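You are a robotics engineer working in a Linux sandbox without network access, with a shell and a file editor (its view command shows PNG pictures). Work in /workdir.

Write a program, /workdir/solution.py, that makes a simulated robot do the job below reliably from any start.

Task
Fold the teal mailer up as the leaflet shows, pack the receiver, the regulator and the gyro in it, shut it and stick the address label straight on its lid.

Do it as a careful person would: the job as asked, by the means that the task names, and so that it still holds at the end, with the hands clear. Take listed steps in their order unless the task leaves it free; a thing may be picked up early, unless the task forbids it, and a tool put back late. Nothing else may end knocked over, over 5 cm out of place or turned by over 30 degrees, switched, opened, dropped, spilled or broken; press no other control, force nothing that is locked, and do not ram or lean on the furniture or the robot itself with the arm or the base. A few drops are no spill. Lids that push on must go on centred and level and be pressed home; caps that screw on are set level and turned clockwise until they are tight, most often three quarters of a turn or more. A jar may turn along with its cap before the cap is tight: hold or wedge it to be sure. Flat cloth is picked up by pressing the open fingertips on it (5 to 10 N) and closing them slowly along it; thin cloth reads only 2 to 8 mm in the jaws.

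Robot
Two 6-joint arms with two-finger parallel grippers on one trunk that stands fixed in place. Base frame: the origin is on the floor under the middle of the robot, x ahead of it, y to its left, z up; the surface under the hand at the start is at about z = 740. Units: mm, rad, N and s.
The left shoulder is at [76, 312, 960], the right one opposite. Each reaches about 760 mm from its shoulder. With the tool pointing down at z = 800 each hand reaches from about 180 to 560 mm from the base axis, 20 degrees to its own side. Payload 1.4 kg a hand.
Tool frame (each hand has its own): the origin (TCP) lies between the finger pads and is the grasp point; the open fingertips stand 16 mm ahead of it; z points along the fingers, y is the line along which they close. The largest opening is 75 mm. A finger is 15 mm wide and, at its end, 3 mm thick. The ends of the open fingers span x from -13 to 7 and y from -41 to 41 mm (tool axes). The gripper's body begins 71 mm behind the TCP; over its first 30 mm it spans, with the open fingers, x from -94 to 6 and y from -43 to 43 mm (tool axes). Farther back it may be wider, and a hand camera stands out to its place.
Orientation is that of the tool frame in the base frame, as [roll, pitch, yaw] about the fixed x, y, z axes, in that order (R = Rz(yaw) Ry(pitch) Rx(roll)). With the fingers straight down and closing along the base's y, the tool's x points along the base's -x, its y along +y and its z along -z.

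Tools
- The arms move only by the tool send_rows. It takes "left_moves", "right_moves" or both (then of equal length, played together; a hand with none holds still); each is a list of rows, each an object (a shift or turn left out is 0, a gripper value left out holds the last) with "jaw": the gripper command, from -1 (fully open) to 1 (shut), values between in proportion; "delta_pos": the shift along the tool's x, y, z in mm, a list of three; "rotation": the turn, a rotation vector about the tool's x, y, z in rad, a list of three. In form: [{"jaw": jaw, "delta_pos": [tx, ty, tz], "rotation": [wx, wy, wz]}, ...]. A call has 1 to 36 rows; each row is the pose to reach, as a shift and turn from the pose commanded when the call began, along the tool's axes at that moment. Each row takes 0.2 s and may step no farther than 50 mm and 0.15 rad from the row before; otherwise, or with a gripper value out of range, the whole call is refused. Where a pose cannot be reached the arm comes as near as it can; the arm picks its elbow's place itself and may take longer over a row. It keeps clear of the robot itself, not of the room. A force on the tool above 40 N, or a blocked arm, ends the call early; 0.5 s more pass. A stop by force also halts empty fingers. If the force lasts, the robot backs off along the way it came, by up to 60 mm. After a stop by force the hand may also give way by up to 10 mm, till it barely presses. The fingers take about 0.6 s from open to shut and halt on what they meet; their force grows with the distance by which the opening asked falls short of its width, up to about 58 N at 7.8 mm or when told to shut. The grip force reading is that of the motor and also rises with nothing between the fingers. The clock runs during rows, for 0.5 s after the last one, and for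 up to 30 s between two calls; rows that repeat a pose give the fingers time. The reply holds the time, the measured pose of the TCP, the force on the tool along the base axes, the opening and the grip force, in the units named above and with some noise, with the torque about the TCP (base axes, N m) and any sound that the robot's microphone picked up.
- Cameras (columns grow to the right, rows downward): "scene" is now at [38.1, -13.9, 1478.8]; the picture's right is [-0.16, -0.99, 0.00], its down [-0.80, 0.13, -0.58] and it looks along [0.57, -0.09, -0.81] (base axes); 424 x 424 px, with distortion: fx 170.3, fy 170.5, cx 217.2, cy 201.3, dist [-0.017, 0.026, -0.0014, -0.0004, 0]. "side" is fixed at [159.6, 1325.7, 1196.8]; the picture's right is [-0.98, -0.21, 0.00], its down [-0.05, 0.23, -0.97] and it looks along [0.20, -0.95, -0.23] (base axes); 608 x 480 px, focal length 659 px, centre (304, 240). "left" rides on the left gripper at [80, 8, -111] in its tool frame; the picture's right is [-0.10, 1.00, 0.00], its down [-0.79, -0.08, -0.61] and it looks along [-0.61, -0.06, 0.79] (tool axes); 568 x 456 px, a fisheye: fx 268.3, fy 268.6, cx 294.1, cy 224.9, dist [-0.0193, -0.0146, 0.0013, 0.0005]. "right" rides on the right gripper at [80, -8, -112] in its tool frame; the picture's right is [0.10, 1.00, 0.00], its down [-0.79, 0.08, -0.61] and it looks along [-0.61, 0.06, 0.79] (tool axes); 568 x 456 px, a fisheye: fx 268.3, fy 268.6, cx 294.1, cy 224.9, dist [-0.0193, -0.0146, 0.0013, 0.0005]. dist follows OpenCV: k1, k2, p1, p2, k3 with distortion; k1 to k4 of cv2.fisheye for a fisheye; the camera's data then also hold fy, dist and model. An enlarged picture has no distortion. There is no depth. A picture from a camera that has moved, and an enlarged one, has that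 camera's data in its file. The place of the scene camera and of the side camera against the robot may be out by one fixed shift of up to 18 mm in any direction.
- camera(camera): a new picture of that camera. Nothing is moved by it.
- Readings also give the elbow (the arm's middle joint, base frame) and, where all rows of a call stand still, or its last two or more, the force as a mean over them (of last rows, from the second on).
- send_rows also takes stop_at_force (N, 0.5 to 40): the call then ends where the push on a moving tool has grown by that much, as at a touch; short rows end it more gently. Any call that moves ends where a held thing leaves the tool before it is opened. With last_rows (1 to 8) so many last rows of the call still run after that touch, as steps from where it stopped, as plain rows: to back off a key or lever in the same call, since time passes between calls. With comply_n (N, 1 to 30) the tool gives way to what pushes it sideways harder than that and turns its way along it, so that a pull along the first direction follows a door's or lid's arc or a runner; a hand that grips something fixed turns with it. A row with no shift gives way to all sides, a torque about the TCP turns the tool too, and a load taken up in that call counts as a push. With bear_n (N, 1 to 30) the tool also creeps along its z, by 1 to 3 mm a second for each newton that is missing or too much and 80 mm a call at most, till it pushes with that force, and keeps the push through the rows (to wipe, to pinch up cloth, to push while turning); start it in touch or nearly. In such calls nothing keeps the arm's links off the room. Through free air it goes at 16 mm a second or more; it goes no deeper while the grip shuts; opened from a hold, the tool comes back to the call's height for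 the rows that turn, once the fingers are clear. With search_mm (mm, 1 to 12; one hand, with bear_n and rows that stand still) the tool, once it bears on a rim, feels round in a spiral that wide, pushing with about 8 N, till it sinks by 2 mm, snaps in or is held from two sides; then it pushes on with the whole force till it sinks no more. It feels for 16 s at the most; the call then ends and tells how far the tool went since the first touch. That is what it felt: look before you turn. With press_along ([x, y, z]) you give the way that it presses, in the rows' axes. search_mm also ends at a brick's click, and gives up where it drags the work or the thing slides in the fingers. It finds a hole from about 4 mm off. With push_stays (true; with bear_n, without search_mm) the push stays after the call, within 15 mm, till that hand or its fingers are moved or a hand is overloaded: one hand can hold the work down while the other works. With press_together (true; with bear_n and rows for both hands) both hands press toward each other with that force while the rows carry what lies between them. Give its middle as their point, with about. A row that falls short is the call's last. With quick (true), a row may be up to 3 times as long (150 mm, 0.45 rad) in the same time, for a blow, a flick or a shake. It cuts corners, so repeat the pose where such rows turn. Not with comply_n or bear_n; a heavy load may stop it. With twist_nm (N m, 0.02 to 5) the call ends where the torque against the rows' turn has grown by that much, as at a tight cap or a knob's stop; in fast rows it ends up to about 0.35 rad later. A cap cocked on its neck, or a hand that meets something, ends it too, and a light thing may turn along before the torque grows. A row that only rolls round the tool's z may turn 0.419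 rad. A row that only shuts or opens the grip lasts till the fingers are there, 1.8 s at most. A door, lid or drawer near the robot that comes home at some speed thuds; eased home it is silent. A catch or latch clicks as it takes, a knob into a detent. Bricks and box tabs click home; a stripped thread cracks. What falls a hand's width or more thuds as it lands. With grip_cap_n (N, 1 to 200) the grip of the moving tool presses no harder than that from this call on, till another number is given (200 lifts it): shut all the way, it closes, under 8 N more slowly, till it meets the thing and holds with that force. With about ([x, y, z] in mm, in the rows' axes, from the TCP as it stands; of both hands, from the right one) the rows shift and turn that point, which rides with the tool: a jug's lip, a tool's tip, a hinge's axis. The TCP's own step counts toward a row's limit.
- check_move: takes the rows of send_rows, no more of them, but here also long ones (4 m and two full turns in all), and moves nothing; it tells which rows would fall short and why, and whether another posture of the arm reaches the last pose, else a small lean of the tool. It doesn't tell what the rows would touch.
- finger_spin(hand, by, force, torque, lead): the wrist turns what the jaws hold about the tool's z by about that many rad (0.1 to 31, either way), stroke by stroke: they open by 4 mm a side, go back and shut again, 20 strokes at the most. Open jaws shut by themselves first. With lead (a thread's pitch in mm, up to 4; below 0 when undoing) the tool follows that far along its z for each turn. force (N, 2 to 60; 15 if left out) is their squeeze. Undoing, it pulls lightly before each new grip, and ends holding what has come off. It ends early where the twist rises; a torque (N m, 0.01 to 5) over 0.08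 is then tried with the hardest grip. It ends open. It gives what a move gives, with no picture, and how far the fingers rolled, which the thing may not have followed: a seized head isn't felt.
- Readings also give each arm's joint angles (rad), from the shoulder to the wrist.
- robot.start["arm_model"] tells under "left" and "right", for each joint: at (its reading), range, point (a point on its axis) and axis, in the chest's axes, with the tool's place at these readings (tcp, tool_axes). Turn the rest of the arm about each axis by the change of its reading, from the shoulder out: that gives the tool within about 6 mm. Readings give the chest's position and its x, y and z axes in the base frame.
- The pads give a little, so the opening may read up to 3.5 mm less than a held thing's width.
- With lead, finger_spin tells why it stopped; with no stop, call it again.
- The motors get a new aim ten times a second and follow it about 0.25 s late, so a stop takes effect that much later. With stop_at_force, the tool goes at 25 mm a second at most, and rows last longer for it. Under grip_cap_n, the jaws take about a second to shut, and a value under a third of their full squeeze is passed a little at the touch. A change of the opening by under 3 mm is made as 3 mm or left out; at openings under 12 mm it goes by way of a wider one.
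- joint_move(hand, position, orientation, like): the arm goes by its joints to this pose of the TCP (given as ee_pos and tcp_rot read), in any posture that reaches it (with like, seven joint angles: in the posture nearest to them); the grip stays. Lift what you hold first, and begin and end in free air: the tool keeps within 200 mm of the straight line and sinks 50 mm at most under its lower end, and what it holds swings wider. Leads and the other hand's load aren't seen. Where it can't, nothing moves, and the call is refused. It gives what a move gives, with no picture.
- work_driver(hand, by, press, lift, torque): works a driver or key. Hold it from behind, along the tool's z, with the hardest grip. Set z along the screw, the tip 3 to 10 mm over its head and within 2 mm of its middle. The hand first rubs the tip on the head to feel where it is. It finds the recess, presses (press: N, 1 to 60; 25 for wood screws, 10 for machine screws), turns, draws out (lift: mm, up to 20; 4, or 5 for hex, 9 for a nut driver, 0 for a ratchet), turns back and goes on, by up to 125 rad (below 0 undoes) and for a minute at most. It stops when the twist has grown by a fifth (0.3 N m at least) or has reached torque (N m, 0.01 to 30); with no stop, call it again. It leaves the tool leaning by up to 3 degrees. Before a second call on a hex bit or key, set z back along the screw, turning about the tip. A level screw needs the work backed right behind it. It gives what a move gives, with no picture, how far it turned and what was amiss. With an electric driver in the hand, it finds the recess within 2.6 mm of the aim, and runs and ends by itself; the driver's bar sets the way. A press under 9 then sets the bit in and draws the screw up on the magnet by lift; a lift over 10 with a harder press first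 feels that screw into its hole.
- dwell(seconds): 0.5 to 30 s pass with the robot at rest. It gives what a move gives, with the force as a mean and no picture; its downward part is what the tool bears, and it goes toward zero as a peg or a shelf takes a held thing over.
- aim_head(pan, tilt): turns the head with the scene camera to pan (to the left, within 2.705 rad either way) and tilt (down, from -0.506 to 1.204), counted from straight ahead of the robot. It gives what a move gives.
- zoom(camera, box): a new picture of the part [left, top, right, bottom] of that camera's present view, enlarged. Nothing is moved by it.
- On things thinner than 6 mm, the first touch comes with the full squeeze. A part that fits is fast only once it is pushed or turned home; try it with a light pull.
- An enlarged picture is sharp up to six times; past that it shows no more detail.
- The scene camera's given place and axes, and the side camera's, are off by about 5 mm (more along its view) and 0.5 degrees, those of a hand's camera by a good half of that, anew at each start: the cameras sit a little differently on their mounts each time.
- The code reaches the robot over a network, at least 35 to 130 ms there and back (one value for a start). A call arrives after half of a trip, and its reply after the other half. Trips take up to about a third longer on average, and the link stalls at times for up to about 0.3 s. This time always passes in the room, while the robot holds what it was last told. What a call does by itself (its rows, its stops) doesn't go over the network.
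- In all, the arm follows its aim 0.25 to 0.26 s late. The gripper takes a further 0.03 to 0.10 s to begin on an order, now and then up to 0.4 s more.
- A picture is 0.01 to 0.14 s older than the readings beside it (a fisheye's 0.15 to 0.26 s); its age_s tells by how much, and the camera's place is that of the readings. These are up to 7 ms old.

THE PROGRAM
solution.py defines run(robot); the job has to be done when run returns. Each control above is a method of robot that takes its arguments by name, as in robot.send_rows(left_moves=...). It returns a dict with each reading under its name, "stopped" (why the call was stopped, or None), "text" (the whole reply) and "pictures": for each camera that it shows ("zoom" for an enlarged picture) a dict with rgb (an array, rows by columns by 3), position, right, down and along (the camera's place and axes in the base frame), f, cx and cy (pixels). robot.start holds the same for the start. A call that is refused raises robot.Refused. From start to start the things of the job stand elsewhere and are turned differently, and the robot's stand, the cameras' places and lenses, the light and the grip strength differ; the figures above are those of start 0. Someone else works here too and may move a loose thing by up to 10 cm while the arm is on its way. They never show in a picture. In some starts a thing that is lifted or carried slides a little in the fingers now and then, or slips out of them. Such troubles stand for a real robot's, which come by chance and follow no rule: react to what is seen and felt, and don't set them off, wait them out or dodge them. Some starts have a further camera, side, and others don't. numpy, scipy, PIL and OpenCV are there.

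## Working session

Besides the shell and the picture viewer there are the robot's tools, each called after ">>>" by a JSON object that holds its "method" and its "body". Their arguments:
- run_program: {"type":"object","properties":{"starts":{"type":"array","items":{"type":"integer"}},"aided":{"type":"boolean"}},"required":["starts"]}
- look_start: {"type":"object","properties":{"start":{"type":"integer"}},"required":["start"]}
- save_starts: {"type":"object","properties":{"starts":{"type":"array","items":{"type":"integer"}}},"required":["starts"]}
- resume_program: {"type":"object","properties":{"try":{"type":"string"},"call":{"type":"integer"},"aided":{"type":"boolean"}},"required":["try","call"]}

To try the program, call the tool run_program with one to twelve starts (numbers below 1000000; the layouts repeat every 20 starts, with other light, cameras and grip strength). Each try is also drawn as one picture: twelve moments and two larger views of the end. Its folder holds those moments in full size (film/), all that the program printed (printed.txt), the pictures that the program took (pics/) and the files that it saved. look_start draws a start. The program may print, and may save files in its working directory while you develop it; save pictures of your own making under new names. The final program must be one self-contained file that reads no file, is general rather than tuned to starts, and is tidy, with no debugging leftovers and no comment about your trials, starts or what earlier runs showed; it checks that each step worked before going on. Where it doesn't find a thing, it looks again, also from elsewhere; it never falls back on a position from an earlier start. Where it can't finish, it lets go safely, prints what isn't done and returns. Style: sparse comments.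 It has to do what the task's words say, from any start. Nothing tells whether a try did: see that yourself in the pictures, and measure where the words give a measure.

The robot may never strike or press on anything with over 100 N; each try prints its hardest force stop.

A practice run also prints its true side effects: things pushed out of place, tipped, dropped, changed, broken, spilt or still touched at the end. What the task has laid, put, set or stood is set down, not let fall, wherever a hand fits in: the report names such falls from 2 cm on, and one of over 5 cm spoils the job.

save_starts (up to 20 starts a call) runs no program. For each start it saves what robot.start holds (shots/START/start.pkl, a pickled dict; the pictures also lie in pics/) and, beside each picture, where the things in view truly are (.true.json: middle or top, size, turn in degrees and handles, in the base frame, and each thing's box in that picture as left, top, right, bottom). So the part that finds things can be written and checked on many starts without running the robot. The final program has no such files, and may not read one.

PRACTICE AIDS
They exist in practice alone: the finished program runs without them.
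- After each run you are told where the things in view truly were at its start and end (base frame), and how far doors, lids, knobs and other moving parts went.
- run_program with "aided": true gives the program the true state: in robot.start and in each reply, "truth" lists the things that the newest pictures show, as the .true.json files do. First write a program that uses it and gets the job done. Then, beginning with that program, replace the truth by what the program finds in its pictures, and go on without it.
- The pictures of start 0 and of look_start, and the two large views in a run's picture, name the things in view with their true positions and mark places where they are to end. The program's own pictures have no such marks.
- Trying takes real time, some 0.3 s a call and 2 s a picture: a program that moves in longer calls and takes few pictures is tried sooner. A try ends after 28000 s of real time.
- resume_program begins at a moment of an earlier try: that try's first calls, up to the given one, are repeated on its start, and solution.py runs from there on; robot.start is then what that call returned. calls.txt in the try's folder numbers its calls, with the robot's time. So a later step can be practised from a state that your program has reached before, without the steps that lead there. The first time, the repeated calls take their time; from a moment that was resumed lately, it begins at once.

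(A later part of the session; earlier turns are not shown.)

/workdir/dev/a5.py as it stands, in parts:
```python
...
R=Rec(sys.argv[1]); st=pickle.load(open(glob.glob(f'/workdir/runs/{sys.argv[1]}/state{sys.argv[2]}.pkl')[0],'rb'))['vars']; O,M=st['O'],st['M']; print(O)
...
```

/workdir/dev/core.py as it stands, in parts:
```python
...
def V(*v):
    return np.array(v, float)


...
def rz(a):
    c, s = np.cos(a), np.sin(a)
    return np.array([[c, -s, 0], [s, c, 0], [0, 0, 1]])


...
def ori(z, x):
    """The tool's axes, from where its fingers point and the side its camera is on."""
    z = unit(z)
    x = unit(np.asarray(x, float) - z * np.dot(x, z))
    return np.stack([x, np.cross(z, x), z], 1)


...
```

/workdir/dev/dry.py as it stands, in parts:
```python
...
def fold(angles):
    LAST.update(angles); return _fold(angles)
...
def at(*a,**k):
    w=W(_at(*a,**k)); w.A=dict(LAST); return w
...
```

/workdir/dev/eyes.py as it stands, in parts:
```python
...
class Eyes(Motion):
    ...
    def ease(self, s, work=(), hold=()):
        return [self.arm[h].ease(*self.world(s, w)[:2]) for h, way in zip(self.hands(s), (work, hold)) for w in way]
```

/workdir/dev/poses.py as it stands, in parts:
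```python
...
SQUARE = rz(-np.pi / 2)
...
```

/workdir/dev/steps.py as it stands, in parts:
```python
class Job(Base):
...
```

```bash
cd /workdir; cat > dev/a4.py <<'E'
from dry import *
b=Job(18)
def grip(a,w,k,out=0):
    Q,t=fold({'back':a,'wing+':w})['wing+']; R=Q@rz(np.radians(k))@ori((-1,0,0),(0,-1,0))
    return at(Q@V(116,184,1.5)+t-out*R[:,2],R)
for a in (90,97):
  for k in (38,50,60,70):
    o=f'a{a} k{k}:'
    for w,out in ((24,60),(24,0),(0,60),(0,0),(-15,0),(-27,0)):
        o+=f' | w{w}'; e=[]
        for x in (372,402):
            for y0,y1 in ((0,0),(85,-110)):
                r=[]
                for s,y in ((1,y0),(-1,y1)): b.O,b.M=V(x,y,740),SQUARE; r.append(b.ease(s,[grip(a,w,k,out)])[0])
                e.append(r)
        o+=' %d/%d'%tuple(np.min(e,0))
    print(o)
E
python3 dev/a4.py
```

```text
a90 k38: | w24 45/45 | w24 45/45 | w0 29/29 | w0 37/37 | w-15 17/17 | w-27 -6/-6
a90 k50: | w24 54/54 | w24 56/56 | w0 27/27 | w0 41/41 | w-15 21/21 | w-27 4/4
a90 k60: | w24 42/42 | w24 53/53 | w0 23/23 | w0 35/35 | w-15 22/21 | w-27 7/4
a90 k70: | w24 28/26 | w24 38/36 | w0 15/13 | w0 27/25 | w-15 17/13 | w-27 7/1
a97 k38: | w24 34/34 | w24 35/35 | w0 33/33 | w0 38/38 | w-15 20/20 | w-27 3/3
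a97 k50: | w24 45/45 | w24 45/45 | w0 40/40 | w0 47/47 | w-15 27/27 | w-27 13/13
a97 k60: | w24 54/54 | w24 54/54 | w0 36/36 | w0 48/48 | w-15 32/32 | w-27 19/19
a97 k70: | w24 41/40 | w24 51/49 | w0 31/30 | w0 41/39 | w-15 32/31 | w-27 24/23
```

```bash
cd /workdir; ls; ls dev; wc -l dev/*.py; cat mk; cat sh; cat d4; cat dev/e.py
```

```text
__pycache__
d4
dev
dump.py
dump2.py
mk
mont
pics
runs
sh
shots
solution.py
start0
a1.py
a2.py
a3.py
a4.py
a5.py
box.py
c1.py
cal.py
core.py
d1.py
d2.py
d3.py
d4.py
devlib.py
dry.py
e.py
e1.py
e2.py
e3.py
e4.py
e5.py
e6.py
eyes.py
geo.py
lag.py
lay.py
lg.py
lib0.py
mkcal.py
o1.py
o2.py
opt.py
ortho.py
pnp.pkl
pnp.py
poses.py
rec.py
sight.py
steps.py
steps_old.py
t1.py
t10.py
t11.py
t12.py
t13.py
t14.py
t15.py
t16.py
t17.py
t18.py
t19.py
t2.py
t20.py
t21.py
t22.py
t23.py
t3.py
t4.py
t5.py
t6.py
t7.py
t8.py
t9.py
v1.py
v2.py
v3.py
    14 dev/a1.py
    23 dev/a2.py
     9 dev/a3.py
    17 dev/a4.py
    10 dev/a5.py
    51 dev/box.py
    35 dev/c1.py
     1 dev/cal.py
   304 dev/core.py
     8 dev/d1.py
     8 dev/d2.py
     7 dev/d3.py
     9 dev/d4.py
    38 dev/devlib.py
   156 dev/dry.py
    11 dev/e.py
    22 dev/e1.py
    17 dev/e2.py
    39 dev/e3.py
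    14 dev/e4.py
    37 dev/e5.py
    26 dev/e6.py
   183 dev/eyes.py
    62 dev/geo.py
    17 dev/lag.py
    23 dev/lay.py
     5 dev/lg.py
    98 dev/lib0.py
    18 dev/mkcal.py
    15 dev/o1.py
     6 dev/o2.py
    61 dev/opt.py
    15 dev/ortho.py
    84 dev/pnp.py
    66 dev/poses.py
    34 dev/rec.py
   121 dev/sight.py
   643 dev/steps.py
   413 dev/steps_old.py
    13 dev/t1.py
    13 dev/t10.py
    17 dev/t11.py
    12 dev/t12.py
    15 dev/t13.py
     8 dev/t14.py
    14 dev/t15.py
    19 dev/t16.py
    15 dev/t17.py
    12 dev/t18.py
    22 dev/t19.py
    43 dev/t2.py
    28 dev/t20.py
    12 dev/t21.py
    13 dev/t22.py
    14 dev/t23.py
    31 dev/t3.py
    48 dev/t4.py
    25 dev/t5.py
    17 dev/t6.py
    11 dev/t7.py
    17 dev/t8.py
    15 dev/t9.py
    16 dev/v1.py
    42 dev/v2.py
    13 dev/v3.py
  3225 total
#!/bin/bash
# mk exp.py [run call [start]]
cd /workdir; { cat dev/core.py dev/box.py dev/sight.py dev/poses.py dev/eyes.py; if [ -n "$2" ]; then echo "STATE = '$(base64 -w0 runs/$(printf %03d $2)_start${4:-*}/state$3.pkl)'"; else echo "STATE = None"; fi; cat dev/devlib.py dev/steps.py $1; } > solution.py; python3 -m py_compile solution.py
#!/bin/bash
# sh run start from-stage to-stage
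sed -n "/^STAGE $3/,/^STAGE $((${4:-$3}+1))/p" /workdir/runs/$(printf %03d $1)_start$2/out.txt | grep -v '^MARK\|^STAGE\|^  File\|^    \|^Traceback' | sed 's/np.float64//g' | cut -c1-${W:-170}
#!/bin/bash
cd /workdir; (python3 dev/d4.py 0,1,2,3,4,5,6,7,8,9 $1 > /tmp/o1 & python3 dev/d4.py 10,11,12,13,14,15,16,17,18,19 $1 > /tmp/o2; wait; cat /tmp/o1 /tmp/o2) 2>&1 | grep -v '^   time' | cut -c1-260
STAGES = range(0, 9)
def run(robot):
    import sys
    out, sys.stdout = sys.stdout, open('out.txt', 'w')
    b = Job(robot)
    try:
        for k in STAGES:
            print('STAGE', k); b.stage(k); print('clock', b.reply['clock']); b.mark()
    except Exception as e:
        import traceback; traceback.print_exc(file=sys.stdout); print(k, repr(e), file=out)
    b.save(); sys.stdout.close(); sys.stdout = out
```

```bash
cd /workdir; cat dev/core.py
```

```text
from itertools import product

import numpy as np
import cv2
from scipy.ndimage import map_coordinates
from scipy.optimize import least_squares
from scipy.spatial import cKDTree
from scipy.spatial.transform import Rotation

HANDS = ('right', 'left')
SIGN = {'right': 1, 'left': -1}
TABLE = 740.0
TIP = np.array([0.0, 0.0, 16.0])


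def V(*v):
    return np.array(v, float)


def unit(v):
    v = np.asarray(v, float)
    return v / np.linalg.norm(v, axis=-1, keepdims=True)


def rx(a):
    c, s = np.cos(a), np.sin(a)
    return np.array([[1, 0, 0], [0, c, -s], [0, s, c]])


def ry(a):
    c, s = np.cos(a), np.sin(a)
    return np.array([[c, 0, s], [0, 1, 0], [-s, 0, c]])


def rz(a):
    c, s = np.cos(a), np.sin(a)
    return np.array([[c, -s, 0], [s, c, 0], [0, 0, 1]])


def turn(w):
    return cv2.Rodrigues(np.array(w, float))[0]


def turn_of(R):
    return Rotation.from_matrix(R).as_rotvec()


def ori(z, x):
    """The tool's axes, from where its fingers point and the side its camera is on."""
    z = unit(z)
    x = unit(np.asarray(x, float) - z * np.dot(x, z))
    return np.stack([x, np.cross(z, x), z], 1)


def cosd(a):
    return np.cos(np.radians(a))


def sind(a):
    return np.sin(np.radians(a))


# ---------------------------------------------------------------- arms

class Arm:
    """Kinematics of one arm, and the map between its readings and its true pose."""
    UPPER, FORE, BEND, WRIST, FLANGE = 264.0, 252.4, 0.24, 74.0, V(44, 0, 166.3)
    LOW = V(-2.583, -1.535, 0.30, -1.535, 0.035, -2.059)
    HIGH = V(3.019, 2.059, 3.054, 1.535, 3.106, 2.059)
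    FRICTION = np.radians([0.2, 0.7, 0.42, 0.28, 0.42, 0.38])
    STIFF = V(80, 80, 80, 11, 11, 11) * 1000
    BODY = V((-84, -33, -73), (-84, 33, -73), (-4, -33, -73), (-4, 33, -73), (-44, 0, -125), (87, 0, -120))
    RADII = V(17, 17, 17, 17, 30, 22, 45, 40, 36)
    # joint offsets, base shift, base tilt, camera shift, camera turn
    SPREAD = np.r_[[0.04] * 6, [4.0] * 3, [0.006] * 3, [3.0] * 3, [0.004] * 3]
    USUAL = np.zeros(18)

    def __init__(self, hand):
        self.hand, self.sign = hand, SIGN[hand]
        self.root = V(60, -300 * self.sign, 960)
        self.cal = self.USUAL
        self.slack = np.zeros(6)
        self.trim = np.zeros(6)
        self.push = np.zeros(3)
        self.sent = self.goal = self.drive = self.q = None

    def fk(self, q, links=False):
        R = rz(self.sign * q[0])
        shoulder = self.root + R[:, 0] * 20
        elbow = shoulder + R @ V(np.sin(q[1]), 0, np.cos(q[1])) * self.UPPER
        a = q[1] + q[2] - self.BEND
        wrist = elbow + R @ V(np.sin(a), 0, np.cos(a)) * self.FORE
        R = R @ ry(q[1] + q[2] + q[3])
        hub, motor = wrist + R[:, 2] * self.WRIST, R[:, 0]
        R = R @ rx(self.sign * (q[4] - np.pi / 2)) @ rz(self.sign * q[5])
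        p = hub + R @ self.FLANGE
        return (p, R, shoulder, elbow, wrist, hub, motor) if links else (p, R)

    def ik(self, p, R):
        """Joint angles for a pose, and how far they stay from their ends (rad)."""
        w = p - R @ self.FLANGE - self.root
        yaw = np.arctan2(w[1], w[0])
        Q = rz(-yaw) @ R
        pitch = np.arctan2(Q[0, 2], Q[2, 2]) % (2 * np.pi)
        Q = ry(-pitch) @ Q
        swing = np.arctan2(-Q[1, 2], Q[2, 2])
        Q = rx(-swing) @ Q
        u = np.hypot(w[0], w[1]) - 20 - self.WRIST * np.sin(pitch)
        v = w[2] - self.WRIST * np.cos(pitch)
        c = (u * u + v * v - self.UPPER ** 2 - self.FORE ** 2) / (2 * self.UPPER * self.FORE)
        e = np.arccos(np.clip(c, -1, 1))
        lift = np.arctan2(u, v) - np.arctan2(self.FORE * np.sin(e), self.UPPER + self.FORE * np.cos(e))
        q = V(self.sign * yaw, lift, e + self.BEND, pitch - lift - e - self.BEND,
              np.pi / 2 + self.sign * swing, self.sign * np.arctan2(Q[1, 0], Q[0, 0]))
        return q, min((q - self.LOW).min(), (self.HIGH - q).min()) - max(c - 1, 0) * 2

    def give(self, q, force, moment=(0, 0, 0), at=TIP):
        """How far the joints yield to a load on the tool."""
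        p, R, shoulder, elbow, wrist, hub, motor = self.fk(q, True)
        across = rz(self.sign * q[0])[:, 1]
        axes = np.array([V(0, 0, self.sign), across, across, across, motor * self.sign, R[:, 2] * self.sign])
        levers = np.cross(axes, p + R @ at - np.array([self.root, shoulder, elbow, wrist, hub, hub]))
        return (levers @ force + axes @ moment) / self.STIFF

    def ease(self, tip, R):
        """How comfortable a pose is: the least of the joints' margins (degrees), the spare reach and the room to the trunk (mm)."""
        q, margin = self.solve(tip - R @ TIP, R)
        p, R, shoulder, _, wrist, hub, motor = self.fk(q, True)
        balls = np.vstack([p + self.BODY @ R.T, wrist, hub, hub - 75 * motor])
        room = np.linalg.norm(np.maximum(np.abs(balls - (0, 0, 830)) - (160, 450, 30), 0), axis=1) - self.RADII
        return min(room.min() + 8, np.degrees(margin), 0.7 * (self.UPPER + self.FORE - np.linalg.norm(wrist - shoulder)))

    def true(self, q, cal=None):
        cal = self.cal if cal is None else cal
        p, R = self.fk(q + cal[:6])
        B = turn(cal[9:12])
        return self.root + cal[6:9] + B @ (p - self.root), B @ R

    def eye(self, q, cal=None):
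        """The pose that the tool seems to have, to go by its camera."""
        cal = self.cal if cal is None else cal
        p, R = self.true(q, cal)
        return p + R @ cal[12:15], R @ turn(cal[15:])

    def solve(self, p, R):
        """The readings at which the tool truly has this pose."""
        B = turn(self.cal[9:12])
        q, _ = self.ik(self.root + B.T @ (p - self.root - self.cal[6:9]), B.T @ R)
        q = q - self.cal[:6]
        return q, min((q - self.LOW).min(), (self.HIGH - q).min())


def project(cam, P):
    d = (np.asarray(P, float) - cam['p']) @ cam['R']
    x, y, z = d[..., 0], d[..., 1], d[..., 2]
    k = cam['dist']
    if cam['fisheye']:
        r = np.hypot(x, y) + 1e-9
        t = np.arctan2(r, z)
        s = np.minimum(t, 1.5) ** 2
        t = t * (1 + s * (k[0] + s * (k[1] + s * (k[2] + s * k[3]))))
        x, y = x * t / r, y * t / r
    else:
        z = np.maximum(z, 1e-3)
        x, y = x / z, y / z
        if k is not None:
            s = np.minimum(x * x + y * y, 4)
            g = 1 + s * (k[0] + s * (k[1] + s * k[4]))
            x, y = (x * g + 2 * k[2] * x * y + k[3] * (s + 2 * x * x),
                    y * g + k[2] * (s + 2 * y * y) + 2 * k[3] * x * y)
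    return np.stack([cam['cx'] + cam['f'] * x, cam['cy'] + cam['fy'] * y], -1)


def camera_of(pic):
    R = Rotation.from_matrix(np.stack([pic['right'], pic['down'], pic['along']], 1)).as_matrix()
    return dict(rgb=np.asarray(pic['rgb']), p=V(*pic['position']), R=R, f=pic['f'], fy=pic.get('fy', pic['f']),
                cx=pic['cx'], cy=pic['cy'], dist=pic.get('dist'), fisheye=pic.get('model') == 'fisheye')


class Motion:
    """Moves both hands along paths of true poses."""

    def __init__(self, robot):
        self.robot, self.clicks = robot, 0
        self.arm = {h: Arm(h) for h in HANDS}
        self.note(robot.start)
        for h in HANDS:
            self.resync(h)

    def note(self, reply):
        if 'left_ee_pos' in reply:
            self.reply = reply
            self.clicks += sum(line.count('click') for line in reply['text'].splitlines() if line.startswith('heard'))
            for h, arm in self.arm.items():
                arm.read = (V(*reply[h + '_ee_pos']), Rotation.from_euler('xyz', reply[h + '_tcp_rot']).as_matrix())
                arm.q = arm.ik(*arm.read)[0]
        return reply

    def call(self, name, **args):
        return self.note(getattr(self.robot, name)(**args))

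    def resync(self, h):
        arm = self.arm[h]
        arm.sent, arm.goal, arm.drive = arm.read, arm.q, arm.q
        arm.slack, arm.trim, arm.push = np.zeros(6), np.zeros(6), np.zeros(3)

    def recover(self, h):
        """After a row fell short, tells the commanded pose from the load on the motors."""
        arm = self.arm[h]
        arm.goal = arm.q
        arm.drive = arm.q - arm.give(arm.q, self.reply[h + '_force'], 1000 * V(*self.reply[h + '_moment']), 0 * TIP)
        arm.sent, arm.push = arm.fk(arm.drive), -V(*self.reply[h + '_force'])

    def pose(self, h):
        """True pose of the fingertips."""
        p, R = self.arm[h].true(self.arm[h].q)
        return p + R @ TIP, R

    def aim(self, h):
        p, R = self.arm[h].true(self.arm[h].goal)
        return p + R @ TIP, R

    def width(self, h):
        return self.reply[h + '_gripper_width']

    def move(self, paths, speed=200.0, rate=0.6, **extra):
        """paths: for each hand a list of (fingertip place, axes, jaw, force); None keeps a value."""
        at = {h: (*self.aim(h), self.arm[h].push) for h in paths}
        steps = {h: [] for h in paths}
        for k in range(max(len(w) for w in paths.values())):
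            legs, n = {}, 1
            for h, way in paths.items():
                p, R, jaw, F = (*way[min(k, len(way) - 1)], *[None] * 4)[:4]
                p, R, F = (old if new is None else np.asarray(new, float) for old, new in zip(at[h], (p, R, F)))
                spin = turn_of(at[h][1].T @ R)
                legs[h] = (p, R, F, spin, jaw)
                n = max(n, np.linalg.norm(p - at[h][0]) / (0.2 * speed), np.linalg.norm(spin) / (0.2 * rate),
                        np.linalg.norm(F - at[h][2]) / 2)
            n = int(np.ceil(n - 1e-6))
            for h, (p, R, F, spin, jaw) in legs.items():
                p0, R0, F0 = at[h]
                for t in np.arange(1, n + 1) / n:
                    Q = R0 @ turn(spin * t)
                    q, _ = self.arm[h].solve(p0 + (p - p0) * t - Q @ TIP, Q)
                    steps[h].append((q, jaw, F0 + (F - F0) * t))
                at[h] = (p, R, F)
        return self.play(steps, **extra)

    def travel(self, goals, speed=250.0):
        """Goes by the joints, through free air, to these poses (fingertip place, axes, jaw)."""
        ends = {h: self.arm[h].solve(p - R @ TIP, R)[0] for h, (p, R, _) in goals.items()}
        n = 1
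        for h, q in ends.items():
            way = [self.arm[h].fk(u) for u in np.linspace(self.arm[h].goal, q, 21)]
            for (p0, R0), (p1, R1) in zip(way, way[1:]):
                n = max(n, 20 * np.linalg.norm(p1 - p0) / (0.2 * min(speed, 200)), 20 * np.linalg.norm(turn_of(R0.T @ R1)) / 0.11)
        n = int(np.ceil(n)) + 1
        return self.play({h: [(u, goals[h][2], np.zeros(3)) for u in np.linspace(self.arm[h].goal, q, n + 1)[1:]]
                          for h, q in ends.items()})

    def settle(self, *hands):
        """Takes up the sag of arms that stand in free air."""
        for h in hands:
            arm = self.arm[h]
            arm.trim = np.clip(arm.trim + 0.7 * (arm.goal - arm.q), -0.02, 0.02)

    def drives(self, h, seq):
        """Joint commands that make up for friction and give the force asked at the fingertips."""
        arm = self.arm[h]
        out = [(arm.ik(*arm.sent)[0], None)]
        for q, jaw, force in seq:
            drive = q + arm.give(q, force)
            arm.slack = np.clip(arm.slack + (drive - arm.drive) / 0.004, -1, 1)
            arm.goal, arm.drive, arm.push = q, drive, force
            out.append((np.clip(drive + arm.slack * arm.FRICTION + arm.trim, arm.LOW + 0.003, arm.HIGH - 0.003), jaw))
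        return out

    def play(self, steps, **extra):
        drives = {h: self.drives(h, seq) for h, seq in steps.items()}
        poses = {h: [] for h in steps}
        for k in range(1, len(next(iter(drives.values())))):
            ends = [(self.arm[h].fk(d[k - 1][0]), self.arm[h].fk(d[k][0])) for h, d in drives.items()]
            n = 1 + int(max(max(np.linalg.norm(b[0] - a[0]) / 46, np.linalg.norm(turn_of(a[1].T @ b[1])) / 0.14) for a, b in ends))
            for h, d in drives.items():
                poses[h] += [(*self.arm[h].fk(q), d[k][1]) for q in np.linspace(d[k - 1][0], d[k][0], n + 1)[1:]]
        for first in range(0, len(next(iter(poses.values()))), 36):
            args = {}
            for h, seq in poses.items():
                p0, R0 = self.arm[h].sent
                args[h + '_moves'] = [{'delta_pos': (R0.T @ (p - p0)).tolist(), 'rotation': turn_of(R0.T @ R).tolist(),
                                       **({} if jaw is None else {'jaw': float(jaw)})} for p, R, jaw in seq[first:first + 36]]
                self.arm[h].sent = seq[first:first + 36][-1][:2]
            reply = self.call('send_rows', **args, **extra)
            if reply['stopped']:
                for h in HANDS:
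                    self.resync(h)
                return False
            if 'hand out of reach' in reply['text']:
                for h in steps:
                    self.recover(h)
                return False
        return True
```

```bash
cd /workdir; cat dev/box.py dev/sight.py
```

```text
# ---------------------------------------------------------------- the mailer
# Its frame: the middle of the base on the table, x along it to the right, y toward the lid.

CARD = 3.0
FRONT, SIDE, EAR, LID, TUCK, WING, TOP, INNER = 56.5, 93.2, 90.0, 119.1, 228.4, 83.0, 156.3, 163.05


def both(half):
    return half + [(-x, y) for x, y in half[::-1]]


def make_panels():
    """For each panel: its parent, a point of its crease, the way it extends, its flat outline."""
    ear = [(90, 60), (138.6, 60), (142.2, 63.5), (142.2, 101.5), (117.4, 115.4), (90, 117.5)]
    wing = [(83, 121.5), (95, 125), (108, 132), (121, 145.3), (135.4, 167.8), (135.4, 203), (83, 221.7)]
    panels = {
        'base': (None, (0, 0), (0, 1), both([(SIDE, -FRONT), (SIDE, FRONT)])),
        'front': ('base', (0, -FRONT), (0, -1), both([(4, -109), (10, -114), (11, -119.3), (90, -119.3), (90, -FRONT)])),
        'back': ('base', (0, FRONT), (0, 1), both([(90, FRONT), (90, LID)])),
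        'lid': ('back', (0, LID), (0, 1), both([(82.7, LID), (82.7, TUCK)])),
        'tuck': ('lid', (0, TUCK), (0, 1), both([(77, TUCK), (77, 266), (74.5, 275), (67, 282.5), (58, 285)]))}
    for s, tag in ((1, '+'), (-1, '-')):
        for name, parent, at, outline in (
                ('front ear', 'front', EAR, [(x, -y) for x, y in ear[::-1]]), ('back ear', 'back', EAR, ear),
                ('wing', 'lid', WING, wing),
                ('outer', 'base', SIDE, [(SIDE, -56.8), (TOP, -56.8), (TOP, 56.8), (SIDE, 56.8)]),
                ('top', 'outer' + tag, TOP, [(TOP, -53.3), (INNER, -53.3), (INNER, 53.3), (TOP, 53.3)]),
                ('inner', 'top' + tag, INNER, [(INNER, -53.3), (224, -50.7), (224, 50.7), (INNER, 53.3)])):
            panels[name + tag] = (parent, (s * at, 0), (s, 0), [(s * x, y) for x, y in outline[::s]])
    return panels


PANELS = make_panels()


def fold(angles):
    """For each panel the turn and shift that take its flat points to their places."""
    frames = {}
    for name, (parent, at, way, _) in PANELS.items():
        R, t = frames.get(parent, (np.eye(3), np.zeros(3)))
        Q = turn(V(way[1], -way[0], 0) * np.radians(angles.get(name, 0)))
        c = V(*at, CARD / 2)
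        frames[name] = (R @ Q, t + R @ (c - Q @ c))
    return frames


def folded(panel, point, angles):
    R, t = fold(angles)[panel]
    return R @ V(*point) + t


# ---------------------------------------------------------------- sight
# A solid is a list of prisms, each two matching rings of points. Tints are log(R/G), log(B/G).

TINTS = {'table': (0.19, -0.33), 'grey': (0, 0), 'teal': (-0.62, 0), 'green': (-0.48, -0.45),
         'blue': (-0.26, 0.38), 'yellow': (0.17, -1.2), 'white': (9, 9)}
INKS = {'teal': (-1, 0.6, 0.4), 'green': (-0.5, 1, -0.5), 'blue': (-0.7, -0.3, 1), 'yellow': (0.5, 0.5, -1), 'white': (0, 0, 0.6)}
KIND = {name: k for k, name in enumerate(TINTS)}
BEHIND = {'teal': ('table',), 'white': ('table', 'teal', 'grey')}


def sort_colours(cam):
    """Gives each pixel one of the kinds, with the table as the measure of cast and brightness."""
    cam['soft'] = cv2.GaussianBlur(cam['rgb'].astype(np.float32), (0, 0), 0.7)
    level = np.log(cam['soft'] + 4)
    tint = level[..., ::2] - level[..., 1:2]
    wood = (np.linalg.norm(tint - TINTS['table'], axis=-1) < 0.16) & (level[..., 1] > 4)
    light = np.median(level[wood][:, 1]) if wood.sum() > 500 else 5.0
    if wood.sum() > 500:
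        tint = tint - np.median(tint[wood], 0) + TINTS['table']
    kinds = np.argmin([((tint - t) ** 2).sum(-1) for t in TINTS.values()], 0)
    kinds[level[..., 1] < light - 1.9] = KIND['grey']
    kinds[(kinds == KIND['grey']) & (level[..., 1] > light - 0.3)] = KIND['white']
    cam['kinds'] = kinds
    return cam


def sample(image, u, order=0, outside=-1):
    return map_coordinates(image, [u[..., 1] - 0.5, u[..., 0] - 0.5], order=order, cval=outside)


def prism(outline, height, step=5):
    corners = np.array(outline, float)
    ring = [a + (b - a) * t for a, b in zip(corners, np.roll(corners, -1, 0))
            for n in [max(int(np.linalg.norm(b - a) / step), 1)] for t in np.r_[0.001, np.arange(0.5, n) / n, 0.999]]
    return np.array([np.c_[ring, [z] * len(ring)] for z in (0, height)])


def block(length, width, height):
    return prism(V((-1, -1), (1, -1), (1, 1), (-1, 1)) * (length / 2, width / 2), height, 3)


def paint(shape, rings):
    mask = np.zeros(shape, np.uint8)
    for ring in rings:
        cv2.fillPoly(mask, [np.round((np.clip(ring, -2000, 3000) - 0.5) * 16).astype(np.int32)], 1, shift=4)
    return mask


def silhouette(cam, solid):
    """The solid's points on its outline in a picture: their numbers, pixels and outward normals."""
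    pixels = [project(cam, p) for p in solid]
    mask = paint(cam['kinds'].shape, [ring for p in pixels for ring in p])
    found, first = [], 0
    for u in pixels:
        along = np.roll(u[0], -1, 0) - np.roll(u[0], 1, 0)
        n = along[:, ::-1] * (1, -1) / (np.linalg.norm(along, axis=1, keepdims=True) + 1e-9)
        n *= np.sign((n * np.linalg.norm(along, axis=1, keepdims=True) * u[0]).sum())
        k = np.arange(len(n))
        ring = (u * n).sum(-1).argmax(0)
        found.append((first + ring * len(n) + k, u[ring, k], n))
        first += 2 * len(n)
    k, u, n = (np.concatenate(c) for c in zip(*found))
    free = (sample(mask, u + 1.6 * n, 0, 1) == 0) & (sample(mask, u + 4 * n, 0, 1) == 0)
    return k[free], u[free], n[free]


def fit(cam, colour, model, spread, reach):
    """Moves model(x) till its outline lies on the edges of that colour, seeking them within reach (pixels).
    Gives x, its covariance, the number of points that agree and their share among those in sight."""
    spread = np.array(spread, float)
    ink = cam['soft'] @ np.float32(INKS[colour])
    behind = [KIND[k] for k in BEHIND.get(colour, ('table', 'white', 'teal'))]
    points = lambda x: np.vstack([p.reshape(-1, 3) for p in model(x)])
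    x = np.zeros(len(spread))
    for r in np.maximum(reach * V(1, 1, 0.8, 0.6, 0.4, 0.25, 0.15, 0.1, 0), 2.5):
        k, u, n = silhouette(cam, model(x))
        s = np.arange(-r - 3, r + 3.01, 0.5)
        line = u[:, None] + s[:, None] * n[:, None]
        kinds, shade = sample(cam['kinds'], line), sample(ink, line, 1)
        fall = (shade[:, 4:-8] - shade[:, 8:-4]) * (kinds[:, :-12] == KIND[colour]) * np.isin(kinds[:, 12:], behind)
        fall = fall * (1 - 0.4 * np.abs(s[6:-6]) / r)
        gap, seen = s[6:-6][fall.argmax(1)], fall.max(1, initial=0) > 4
        J = np.stack([((project(cam, points(x + e)[k]) - u) * n).sum(1) * 100 for e in np.diag(spread / 100)], 1)
        step = np.zeros(len(x))
        for _ in range(6):
            weight = seen / ((r / 3) ** 2 + (gap - J @ step) ** 2)
            A = J.T @ (J * weight[:, None]) + np.eye(len(x))
            step = np.linalg.solve(A, J.T @ (weight * gap) - x / spread)
        x = x + step * spread
    agree = (seen & (np.abs(gap - J @ step) < 1.6)).sum()
    clash = ((kinds[:, 0] == KIND['table']) | (kinds[:, -1] == KIND[colour])).sum()
    return x, np.linalg.inv(A) * np.outer(spread, spread), agree, agree / (agree + clash + 1e-9)


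def search(cam, colour, solid, centre, reach, turns, grain=3.0):
    """The shift and turn about a point that lay a solid best over that colour, within reach (mm)."""
    def shadow(P):
        d = P - cam['p']
        return (cam['p'] + d * (centre[2] - cam['p'][2]) / np.minimum(d[..., 2:], -1) - centre)[..., :2] / grain
    half = int(max(np.linalg.norm(shadow(p), axis=-1).max() for p in solid) + 6)
    wide = half + int(reach / grain)
    grid = np.stack(np.meshgrid(*[np.arange(-wide, wide) + 0.5] * 2, 0), -1)[:, :, 0] * grain + centre
    kinds = sample(cam['kinds'], project(cam, grid))
    against = [KIND[k] for k in BEHIND.get(colour, ('table', 'white', 'teal'))]
    votes = (kinds == KIND[colour]).astype(np.float32) - np.isin(kinds, against)
    best = (-np.inf,)
    for a in np.radians(turns):
        mask = paint((2 * half, 2 * half), [half + ring for p in solid for ring in shadow(centre + (p - centre) @ rz(a).T)])
        rim = cv2.dilate(mask, np.ones((9, 9), np.uint8)) - mask
        _, score, _, where = cv2.minMaxLoc(cv2.matchTemplate(votes, mask - np.float32(rim), cv2.TM_CCORR))
        best = max(best, (score / (mask.sum() + rim.sum()), *((V(*where) + half - wide) * grain), a))
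    return V(*best[1:3], 0), best[3], best[0]


CARDS = {name: prism(panel[3], CARD) for name, panel in PANELS.items()}


def mailer(O, M, angles):
    return [CARDS[name] @ (M @ R).T + (O + M @ t) for name, (R, t) in fold(angles).items()]
```

```bash
cd /workdir; cat dev/poses.py dev/eyes.py dev/devlib.py
```

```text
# ---------------------------------------------------------------- the job
# Steps are written for the right hand at work and the left one holding; s = -1 mirrors them.

SHUT, OPEN = 1.0, -1.0
UP = V(0, 0, 1)
FREE = (0, 0, 0)
BACK = 88
TAG = {1: '+', -1: '-'}
WALLS = {s: {name + tag: 90 for name in ('front ear', 'back ear', 'outer', 'top', 'inner')} for s, tag in TAG.items()}
# colour, size and place along the mailer
PARTS = {'receiver': ('green', (56, 34, 16), 0), 'gyro': ('yellow', (42, 30, 16), 48), 'regulator': ('blue', (52, 32, 18), -48)}
LABEL, LABEL_Z = block(85, 70, 0.2), TABLE + 75


def finger_edges():
    back = np.arange(0, 72, 2.0)
    slope, thick = np.interp(back, (0, 48, 59, 69), (-6, -48, -60, -94)), np.interp(back, (0, 28, 76), (3, 7, 25))
    return np.vstack([np.stack([x + 0 * back, y, -back], 1) for x in (slope, 6.5) for y in (thick, 0 * back)])


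FINGER = finger_edges()


def jaw_for(width):
    return 1 - width / 37.5


def at(p=None, R=None, jaw=None, F=None):
    return p, R, jaw, F


def lean(x, y, heading):
    """Fingers down and leaning toward x and y, the camera on the side given in degrees."""
    return ori((x, y, -1), (cosd(heading), sind(heading), 0))


SQUARE = rz(-np.pi / 2)
PRY, PIN, HOLD, DRAG = lean(-0.09, 0.2, -90), lean(0.45, 0.35, -142), lean(0.35, 0, 188), lean(-0.6, 0.25, -15)
ASIDE = V(230, -40, 170), lean(-0.3, 0.2, -60)
PINCH = V(-56, -58.3, 38), lean(0.75, 0.05, 180)


def mirrored(point):
    p, R, jaw, F = point
    flip = V(-1, 1, 1)
    return (None if p is None else flip * p, None if R is None else flip[:, None] * R * V(1, -1, 1), jaw, None if F is None else flip * F)


def corner(R, way):
    """From the middle of the shut fingertips to their corner that lies farthest this way."""
    return R @ (np.tanh(8 * (R.T @ V(*way))) * V(6.5, 3, 0))


def blend(x, keys, values):
    return V(*[np.interp(x, keys, column) for column in np.transpose(values)])


def behind(panel, point, angles, R, force=0.0):
    """The shut fingers just touching a panel's outer face, their tips at this point of it."""
    Q, t = fold(angles)[panel]
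    P = np.vstack([FINGER, FINGER * V(1, -1, 1)]) @ R.T @ Q + V(*point, 0)
    outline = np.array(PANELS[panel][3], np.float32)
    depth = max(z for x, y, z in P if cv2.pointPolygonTest(outline, (x, y), True) > -1)
    return at(Q @ V(*point, -depth) + t, R, SHUT, force * Q[:, 2])


class Stuck(Exception):
    pass


def need(done, trouble):
    if not done:
        raise Stuck(trouble)


VIEWS = [((140, -30, 190), (0, 0.6, -125)), ((140, 100, 190), (-1.6, 0.2, -160)), ((140, 40, 150), (-1.6, 0.6, -90)),
         ((80, 40, 150), (-1.6, 0.6, 15)), ((80, 100, 120), (-1, -0.15, 15)), ((140, 100, 45), (0, 0.2, -55)),
         ((140, -30, 45), (0, -0.15, -55)), ((110, 30, 45), (-0.3, 0.55, -90))]


class Eyes(Motion):
    """Keeps track of the mailer (O, M, angles) and moves the hands in its frame."""

    def __init__(self, robot):
        super().__init__(robot)
        self.O, self.M, self.angles = V(400, 0, TABLE), SQUARE, {}
        self.head, self.scene, self.mount = np.zeros(6), None, {}
        for h, arm in self.arm.items():
            cam, (p, R) = camera_of(robot.start['pictures'][h]), arm.read
            self.mount[h] = R.T @ (cam['p'] - p), R.T @ cam['R']

    def hands(self, s):
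        return HANDS[::s]

    def world(self, s, point):
        p, R, jaw, F = (*point, None, None, None)[:4]
        M = self.M * V(s, 1, 1)
        return (None if p is None else self.O + M @ V(*p), None if R is None else M @ R * V(1, s, 1), jaw,
                None if F is None else M @ V(*F))

    def go(self, s, work=None, hold=None, speed=180.0, rate=0.65, **extra):
        paths = {h: [self.world(s, w) for w in (way if isinstance(way, list) else [way])]
                 for h, way in zip(self.hands(s), (work, hold)) if way is not None}
        return self.move(paths, speed, rate, **extra)

    def fly(self, s, work=None, hold=None):
        return self.travel({h: self.world(s, w)[:3] for h, w in zip(self.hands(s), (work, hold)) if w is not None})

    def pair(self, spot, p, R):
        """Both hands go to mirrored poses about a spot on the table."""
        self.travel({h: (spot + SQUARE @ (V(s, 1, 1) * p), SQUARE * V(s, 1, 1) @ R * V(1, s, 1), SHUT) for h, s in SIGN.items()})

    def park(self):
        self.pair(V(400, 0, TABLE), (400, -170, 210), lean(0, 0, -125))

    def tip(self, s, k=0):
        """Where the working (k = 0) or the holding hand's fingertips are meant to be."""
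        return V(s, 1, 1) * (self.M.T @ (self.aim(self.hands(s)[k])[0] - self.O))

    def felt(self, s, k=0):
        """Where they are."""
        return V(s, 1, 1) * (self.M.T @ (self.pose(self.hands(s)[k])[0] - self.O))

    def pinches(self, s, k=0):
        return 1.2 < self.width(self.hands(s)[k]) < 8

    def wait(self, seconds):
        self.call('dwell', seconds=seconds)

    def hand_view(self, h):
        cam = camera_of(self.call('camera', camera=h)['pictures'][h])
        p, R = self.arm[h].eye(self.arm[h].q)
        return sort_colours({**cam, 'p': p + R @ self.mount[h][0], 'R': R @ self.mount[h][1]})

    def scene_view(self, centre=None, half=None):
        """The head's whole picture, or an enlarged one of the place around a point."""
        if centre is None:
            cam = camera_of(self.call('camera', camera='scene')['pictures']['scene'])
            self.scene = {**cam, 'rgb': None, 'size': cam['rgb'].shape[1::-1]}
        else:
            half = min(half * self.scene['f'] / np.linalg.norm(centre - self.scene['p']), min(self.scene['size']) / 2 - 1)
            u = np.clip(project(self.scene, centre), half, V(*self.scene['size']) - half)
            cam = camera_of(self.call('zoom', camera='scene', box=[*(u - half).tolist(), *(u + half).tolist()])['pictures']['zoom'])
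        return sort_colours({**cam, 'p': cam['p'] + self.head[:3], 'R': turn(self.head[3:]) @ cam['R']})

    def fit_flat(self, cam):
        O, M = self.O, self.M
        x, _, agree, share = fit(cam, 'teal', lambda x: mailer(O + V(*x[:2], 0), rz(x[2]) @ M, {}), (15, 15, 0.1), 14)
        return (O + V(*x[:2], 0), rz(x[2]) @ M) if agree > 100 and share > 0.8 else None

    def find_blank(self):
        cam = self.scene_view()
        self.O, self.M = V(380, 0, TABLE), SQUARE
        shift, spin, _ = search(cam, 'teal', mailer(self.O, self.M, {}), self.O, 280, range(-180, 180, 4), 5)
        self.O, self.M = self.O + shift, rz(spin) @ self.M
        cam = self.scene_view(self.O + 80 * self.M[:, 1], 330)
        found = self.fit_flat(cam)
        if found:
            self.O, self.M = found
            return cam

    def gauge(self, h, first):
        """Where a hand stands against the flat blank, by its camera, and how sure that is."""
        cam, arm, blank = self.hand_view(h), self.arm[h], mailer(self.O, self.M, {})
        p, R = arm.eye(arm.q)
        x, doubt, agree, share = fit(cam, 'teal', lambda x: [p + x[:3] + (P - p) @ turn(x[3:]).T for P in blank],
                                     [12] * 3 + [0.06] * 3, 36 if first else 24)
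        if not (agree > 100 and share > 0.8): print(h, x[:3], np.degrees(x[3:]), agree, round(share, 2), np.sqrt(np.diag(doubt))[:3])  #D
        if agree > 100 and share > 0.8:
            back = self.M.T @ turn(-x[3:])
            weight = np.linalg.cholesky(np.linalg.inv(doubt + np.diag([0.7 ** 2] * 3 + [0.003 ** 2] * 3))).T
            return h, arm.q, self.M.T @ (p - self.O) - back @ x[:3], back @ R, weight

    def adjust(self, views, O, M):
        """Fits both arms' errors and the blank's place to all that the hands saw. Gives the worst misfit."""
        spread = np.r_[Arm.SPREAD, Arm.SPREAD, 15, 15, 0.03]
        cals = lambda x: dict(zip(HANDS, x[:36].reshape(2, 18) + Arm.USUAL))

        def misfit(x):
            out, cal, origin, axes = [x / spread], cals(x), O + V(*x[36:38], 0), rz(x[38]) @ M
            for h, q, p, R, weight in views:
                at_p, at_R = self.arm[h].eye(q, cal[h])
                out.append(weight @ np.r_[origin + axes @ p - at_p, turn_of(axes @ R @ at_R.T)])
            return np.concatenate(out)
        best = least_squares(misfit, np.zeros(39), x_scale=spread, max_nfev=5)
        for h, cal in cals(best.x).items():
            self.arm[h].cal = cal
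        self.O, self.M = O + V(*best.x[36:38], 0), rz(best.x[38]) @ M
        return np.abs(best.fun[39:]).max()

    def calibrate(self):
        """Learns the true places of both hands and of the head's camera from the flat blank."""
        self.head = np.zeros(6)
        self.park()
        overview = self.find_blank()
        if not overview:
            return False
        O, M, views = self.O, self.M, []
        spot = V(np.clip(O[0] + 50, 340, 420), np.clip(O[1], -45, 45), TABLE)
        for k, (p, R) in enumerate(VIEWS):
            self.pair(spot, p, lean(*R))
            self.wait(0.5)
            views += filter(None, [self.gauge(h, k < 2) for h in HANDS])
            worst = self.adjust(views, O, M)
        if worst > 5 or min(sum(v[0] == h for v in views) for h in HANDS) < len(VIEWS) - 2:
            return False
        blank, eye = mailer(self.O, self.M, {}), overview['p']
        x, _, agree, share = fit(overview, 'teal', lambda x: [eye + (P - eye - x[:3]) @ turn(x[3:]) for P in blank], [10] * 3 + [0.01] * 3, 26)
        self.head = x
        print('head', x[:3], np.degrees(x[3:]), agree, share, 'worst', worst)  #D
        return agree > 100 and share > 0.8

    def locate(self, *creases):
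        """Finds the mailer anew, with the angles of these creases. Gives how far it had moved, or None."""
        def model(x):
            return mailer(O + V(*x[:2], 0), rz(x[2]) @ M, {**self.angles, **angles(x)})

        def angles(x):
            return {name: self.angles.get(name, 0) + a for name, a in zip(creases, x[3:])}
        O, M = self.O, self.M
        for wide in (False, True):
            if wide:
                shift, spin, _ = search(self.scene_view(O, 420), 'teal', mailer(O, M, self.angles), O, 130, range(-45, 46, 3), 4)
                O, M = O + shift, rz(spin) @ M
            cam = self.scene_view(O + M @ V(0, 70, 30), 290)
            x, _, agree, share = fit(cam, 'teal', model, (10, 10, 0.06, *[10] * len(creases)), 18)
            print('  locate', wide, x[:2], np.degrees(x[2]).round(1), {k: round(a) for k, a in angles(x).items()}, agree, round(share, 2))  #D
            if agree > 50 and share > 0.7:
                O, M = O + V(*x[:2], 0), rz(x[2]) @ M
                moved = np.linalg.norm(O - self.O) + 200 * np.linalg.norm(turn_of(M @ self.M.T))
                self.O, self.M, self.angles = O, M, {**self.angles, **angles(x)}
                return moved

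    def survey(self):
        """Notes which parts of the table other things take up."""
        cam = self.scene_view(V(400, 0, TABLE), 540)
        self.edge = min(P[..., 0].min() for P in mailer(self.O, self.M, {}))
        grid = np.stack(np.meshgrid(np.arange(self.edge + 10, 800, 5), np.arange(-520, 520, 5), TABLE), -1)[:, :, 0]
        taken = ~np.isin(sample(cam['kinds'], project(cam, grid)), (KIND['table'], KIND['teal']))
        self.taken = grid[cv2.morphologyEx(np.uint8(taken), cv2.MORPH_OPEN, np.ones((3, 3), np.uint8)) > 0]

    def corridor(self):
        """The bounds of the free table to the right and left of where the mailer is folded."""
        y = self.taken[np.abs(self.taken[:, 0] - 400) < 80, 1]
        return y[y < self.O[1] - 80].max(initial=-480), y[y > self.O[1] + 80].min(initial=480)

    def ease(self, s, work=(), hold=()):
        return [self.arm[h].ease(*self.world(s, w)[:2]) for h, way in zip(self.hands(s), (work, hold)) for w in way]

import pickle, base64
np.set_printoptions(precision=1, suppress=True, linewidth=200)
SHORT = {'front wall':'F','back wall':'B','lid':'L','right outer wall':'Ro','right wall top':'Rt','right inner wall':'Ri','left outer wall':'Lo','left wall top':'Lt','left inner wall':'Li','right front ear':'Rfe','left front ear':'Lfe','right back ear':'Rbe','left back ear':'Lbe','right lid wing':'Rw','left lid wing':'Lw','tuck flap':'T'}
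class Base(Eyes):
    def __init__(s, robot):
        s.log = []; s.T = {}; s.n = 0
        (Motion if STATE else Eyes).__init__(s, robot)
        if STATE:
            st = pickle.loads(base64.b64decode(STATE))
            for h in HANDS: s.arm[h].__dict__.update(st['arm'][h])
            s.__dict__.update(st['vars'])
    def mark(s):
        pickle.dump(dict(arm={h: s.arm[h].__dict__ for h in HANDS}, vars={k: v for k, v in s.__dict__.items() if k not in ('log', 'robot', 'arm', 'reply')}), open(f'state{s.n}.pkl', 'wb')); print('MARK', s.n)
    def note(s, r):
        for t in r.get('truth', []): s.T[t['name'].replace('teal mailer ', '')] = t
        return super().note(r)
    def call(s, name, **k):
        r = super().call(name, **k); s.n += 1; s.log.append((name, k, r))
        e = ' | '.join(l for l in r['text'].split('\n') if not l.startswith(('left_', 'right_', 'clock', 'chest', 'head', 'left joints allow', 'right joints allow', 'stops so far')))
        if e and name not in ('zoom', 'camera'): print(f'[{s.n}]  !', e[:250])
        return r
    def frame(s):
        m = s.T['teal mailer']; s.O = V(m['centre'][0], m['centre'][1], 740); s.M = rz(np.radians(m['yaw']))
    def st(s, sd, tag='', both=False, only=False):
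        tr = {t['name'].replace('teal mailer ', ''): t for t in s.reply.get('truth', [])}
        m = tr.get('teal mailer'); S = V(sd,1,1); I = lambda v: ','.join(f'{x:.0f}' for x in np.round(v)+0.)
        mm = '' if m is None else f"box {I(s.M.T@(V(*m['centre'])-s.O))} {m['yaw']-np.degrees(np.arctan2(s.M[1,0], s.M[0,0])):.0f}" + (f" t{m['tilt']}" if m['tilt'] else '')
        o = ''
        for h in HANDS[::sd][:1+both-only]:
            o += f" {h[0]} {I(S*(s.M.T@(s.pose(h)[0]-s.O)))} d {I(S*(s.M.T@(s.aim(h)[0]-s.pose(h)[0])))} F {I(S*(s.M.T@V(*s.reply[h+'_force'])))}" + (f" w{s.width(h):.0f}" if s.width(h) > 1 else '')
        print(f'[{s.n}]', tag, o, mm, ' '.join(f"{SHORT.get(n, n)}={t['now']:.0f}" for n, t in tr.items() if 'now' in t and abs(t['now']) > 1.5))
    def lk(s, cam, P, half): return s.scene_view(s.O+s.M@V(*P), half)
    def see(s, sd, tag): s.lk('scene', (0, 70, 30), 290); s.st(sd, tag)
    def lab(s, sd, tag):
        s.lk('scene', (0, 0, 70), 110); t = s.T['address label']; m = s.T['teal mailer']; s.st(sd, tag, True)
        print('   label', rz(-np.radians(m['yaw']))@(V(*t['centre'])-m['centre']), t['yaw']-m['yaw'], t['tilt'], t['foot_top_z'])
    def cam(s, c): return s.call('camera', camera=c)
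    def save(s): s.mark(); pickle.dump(s.log, open('log.pkl', 'wb'))
```

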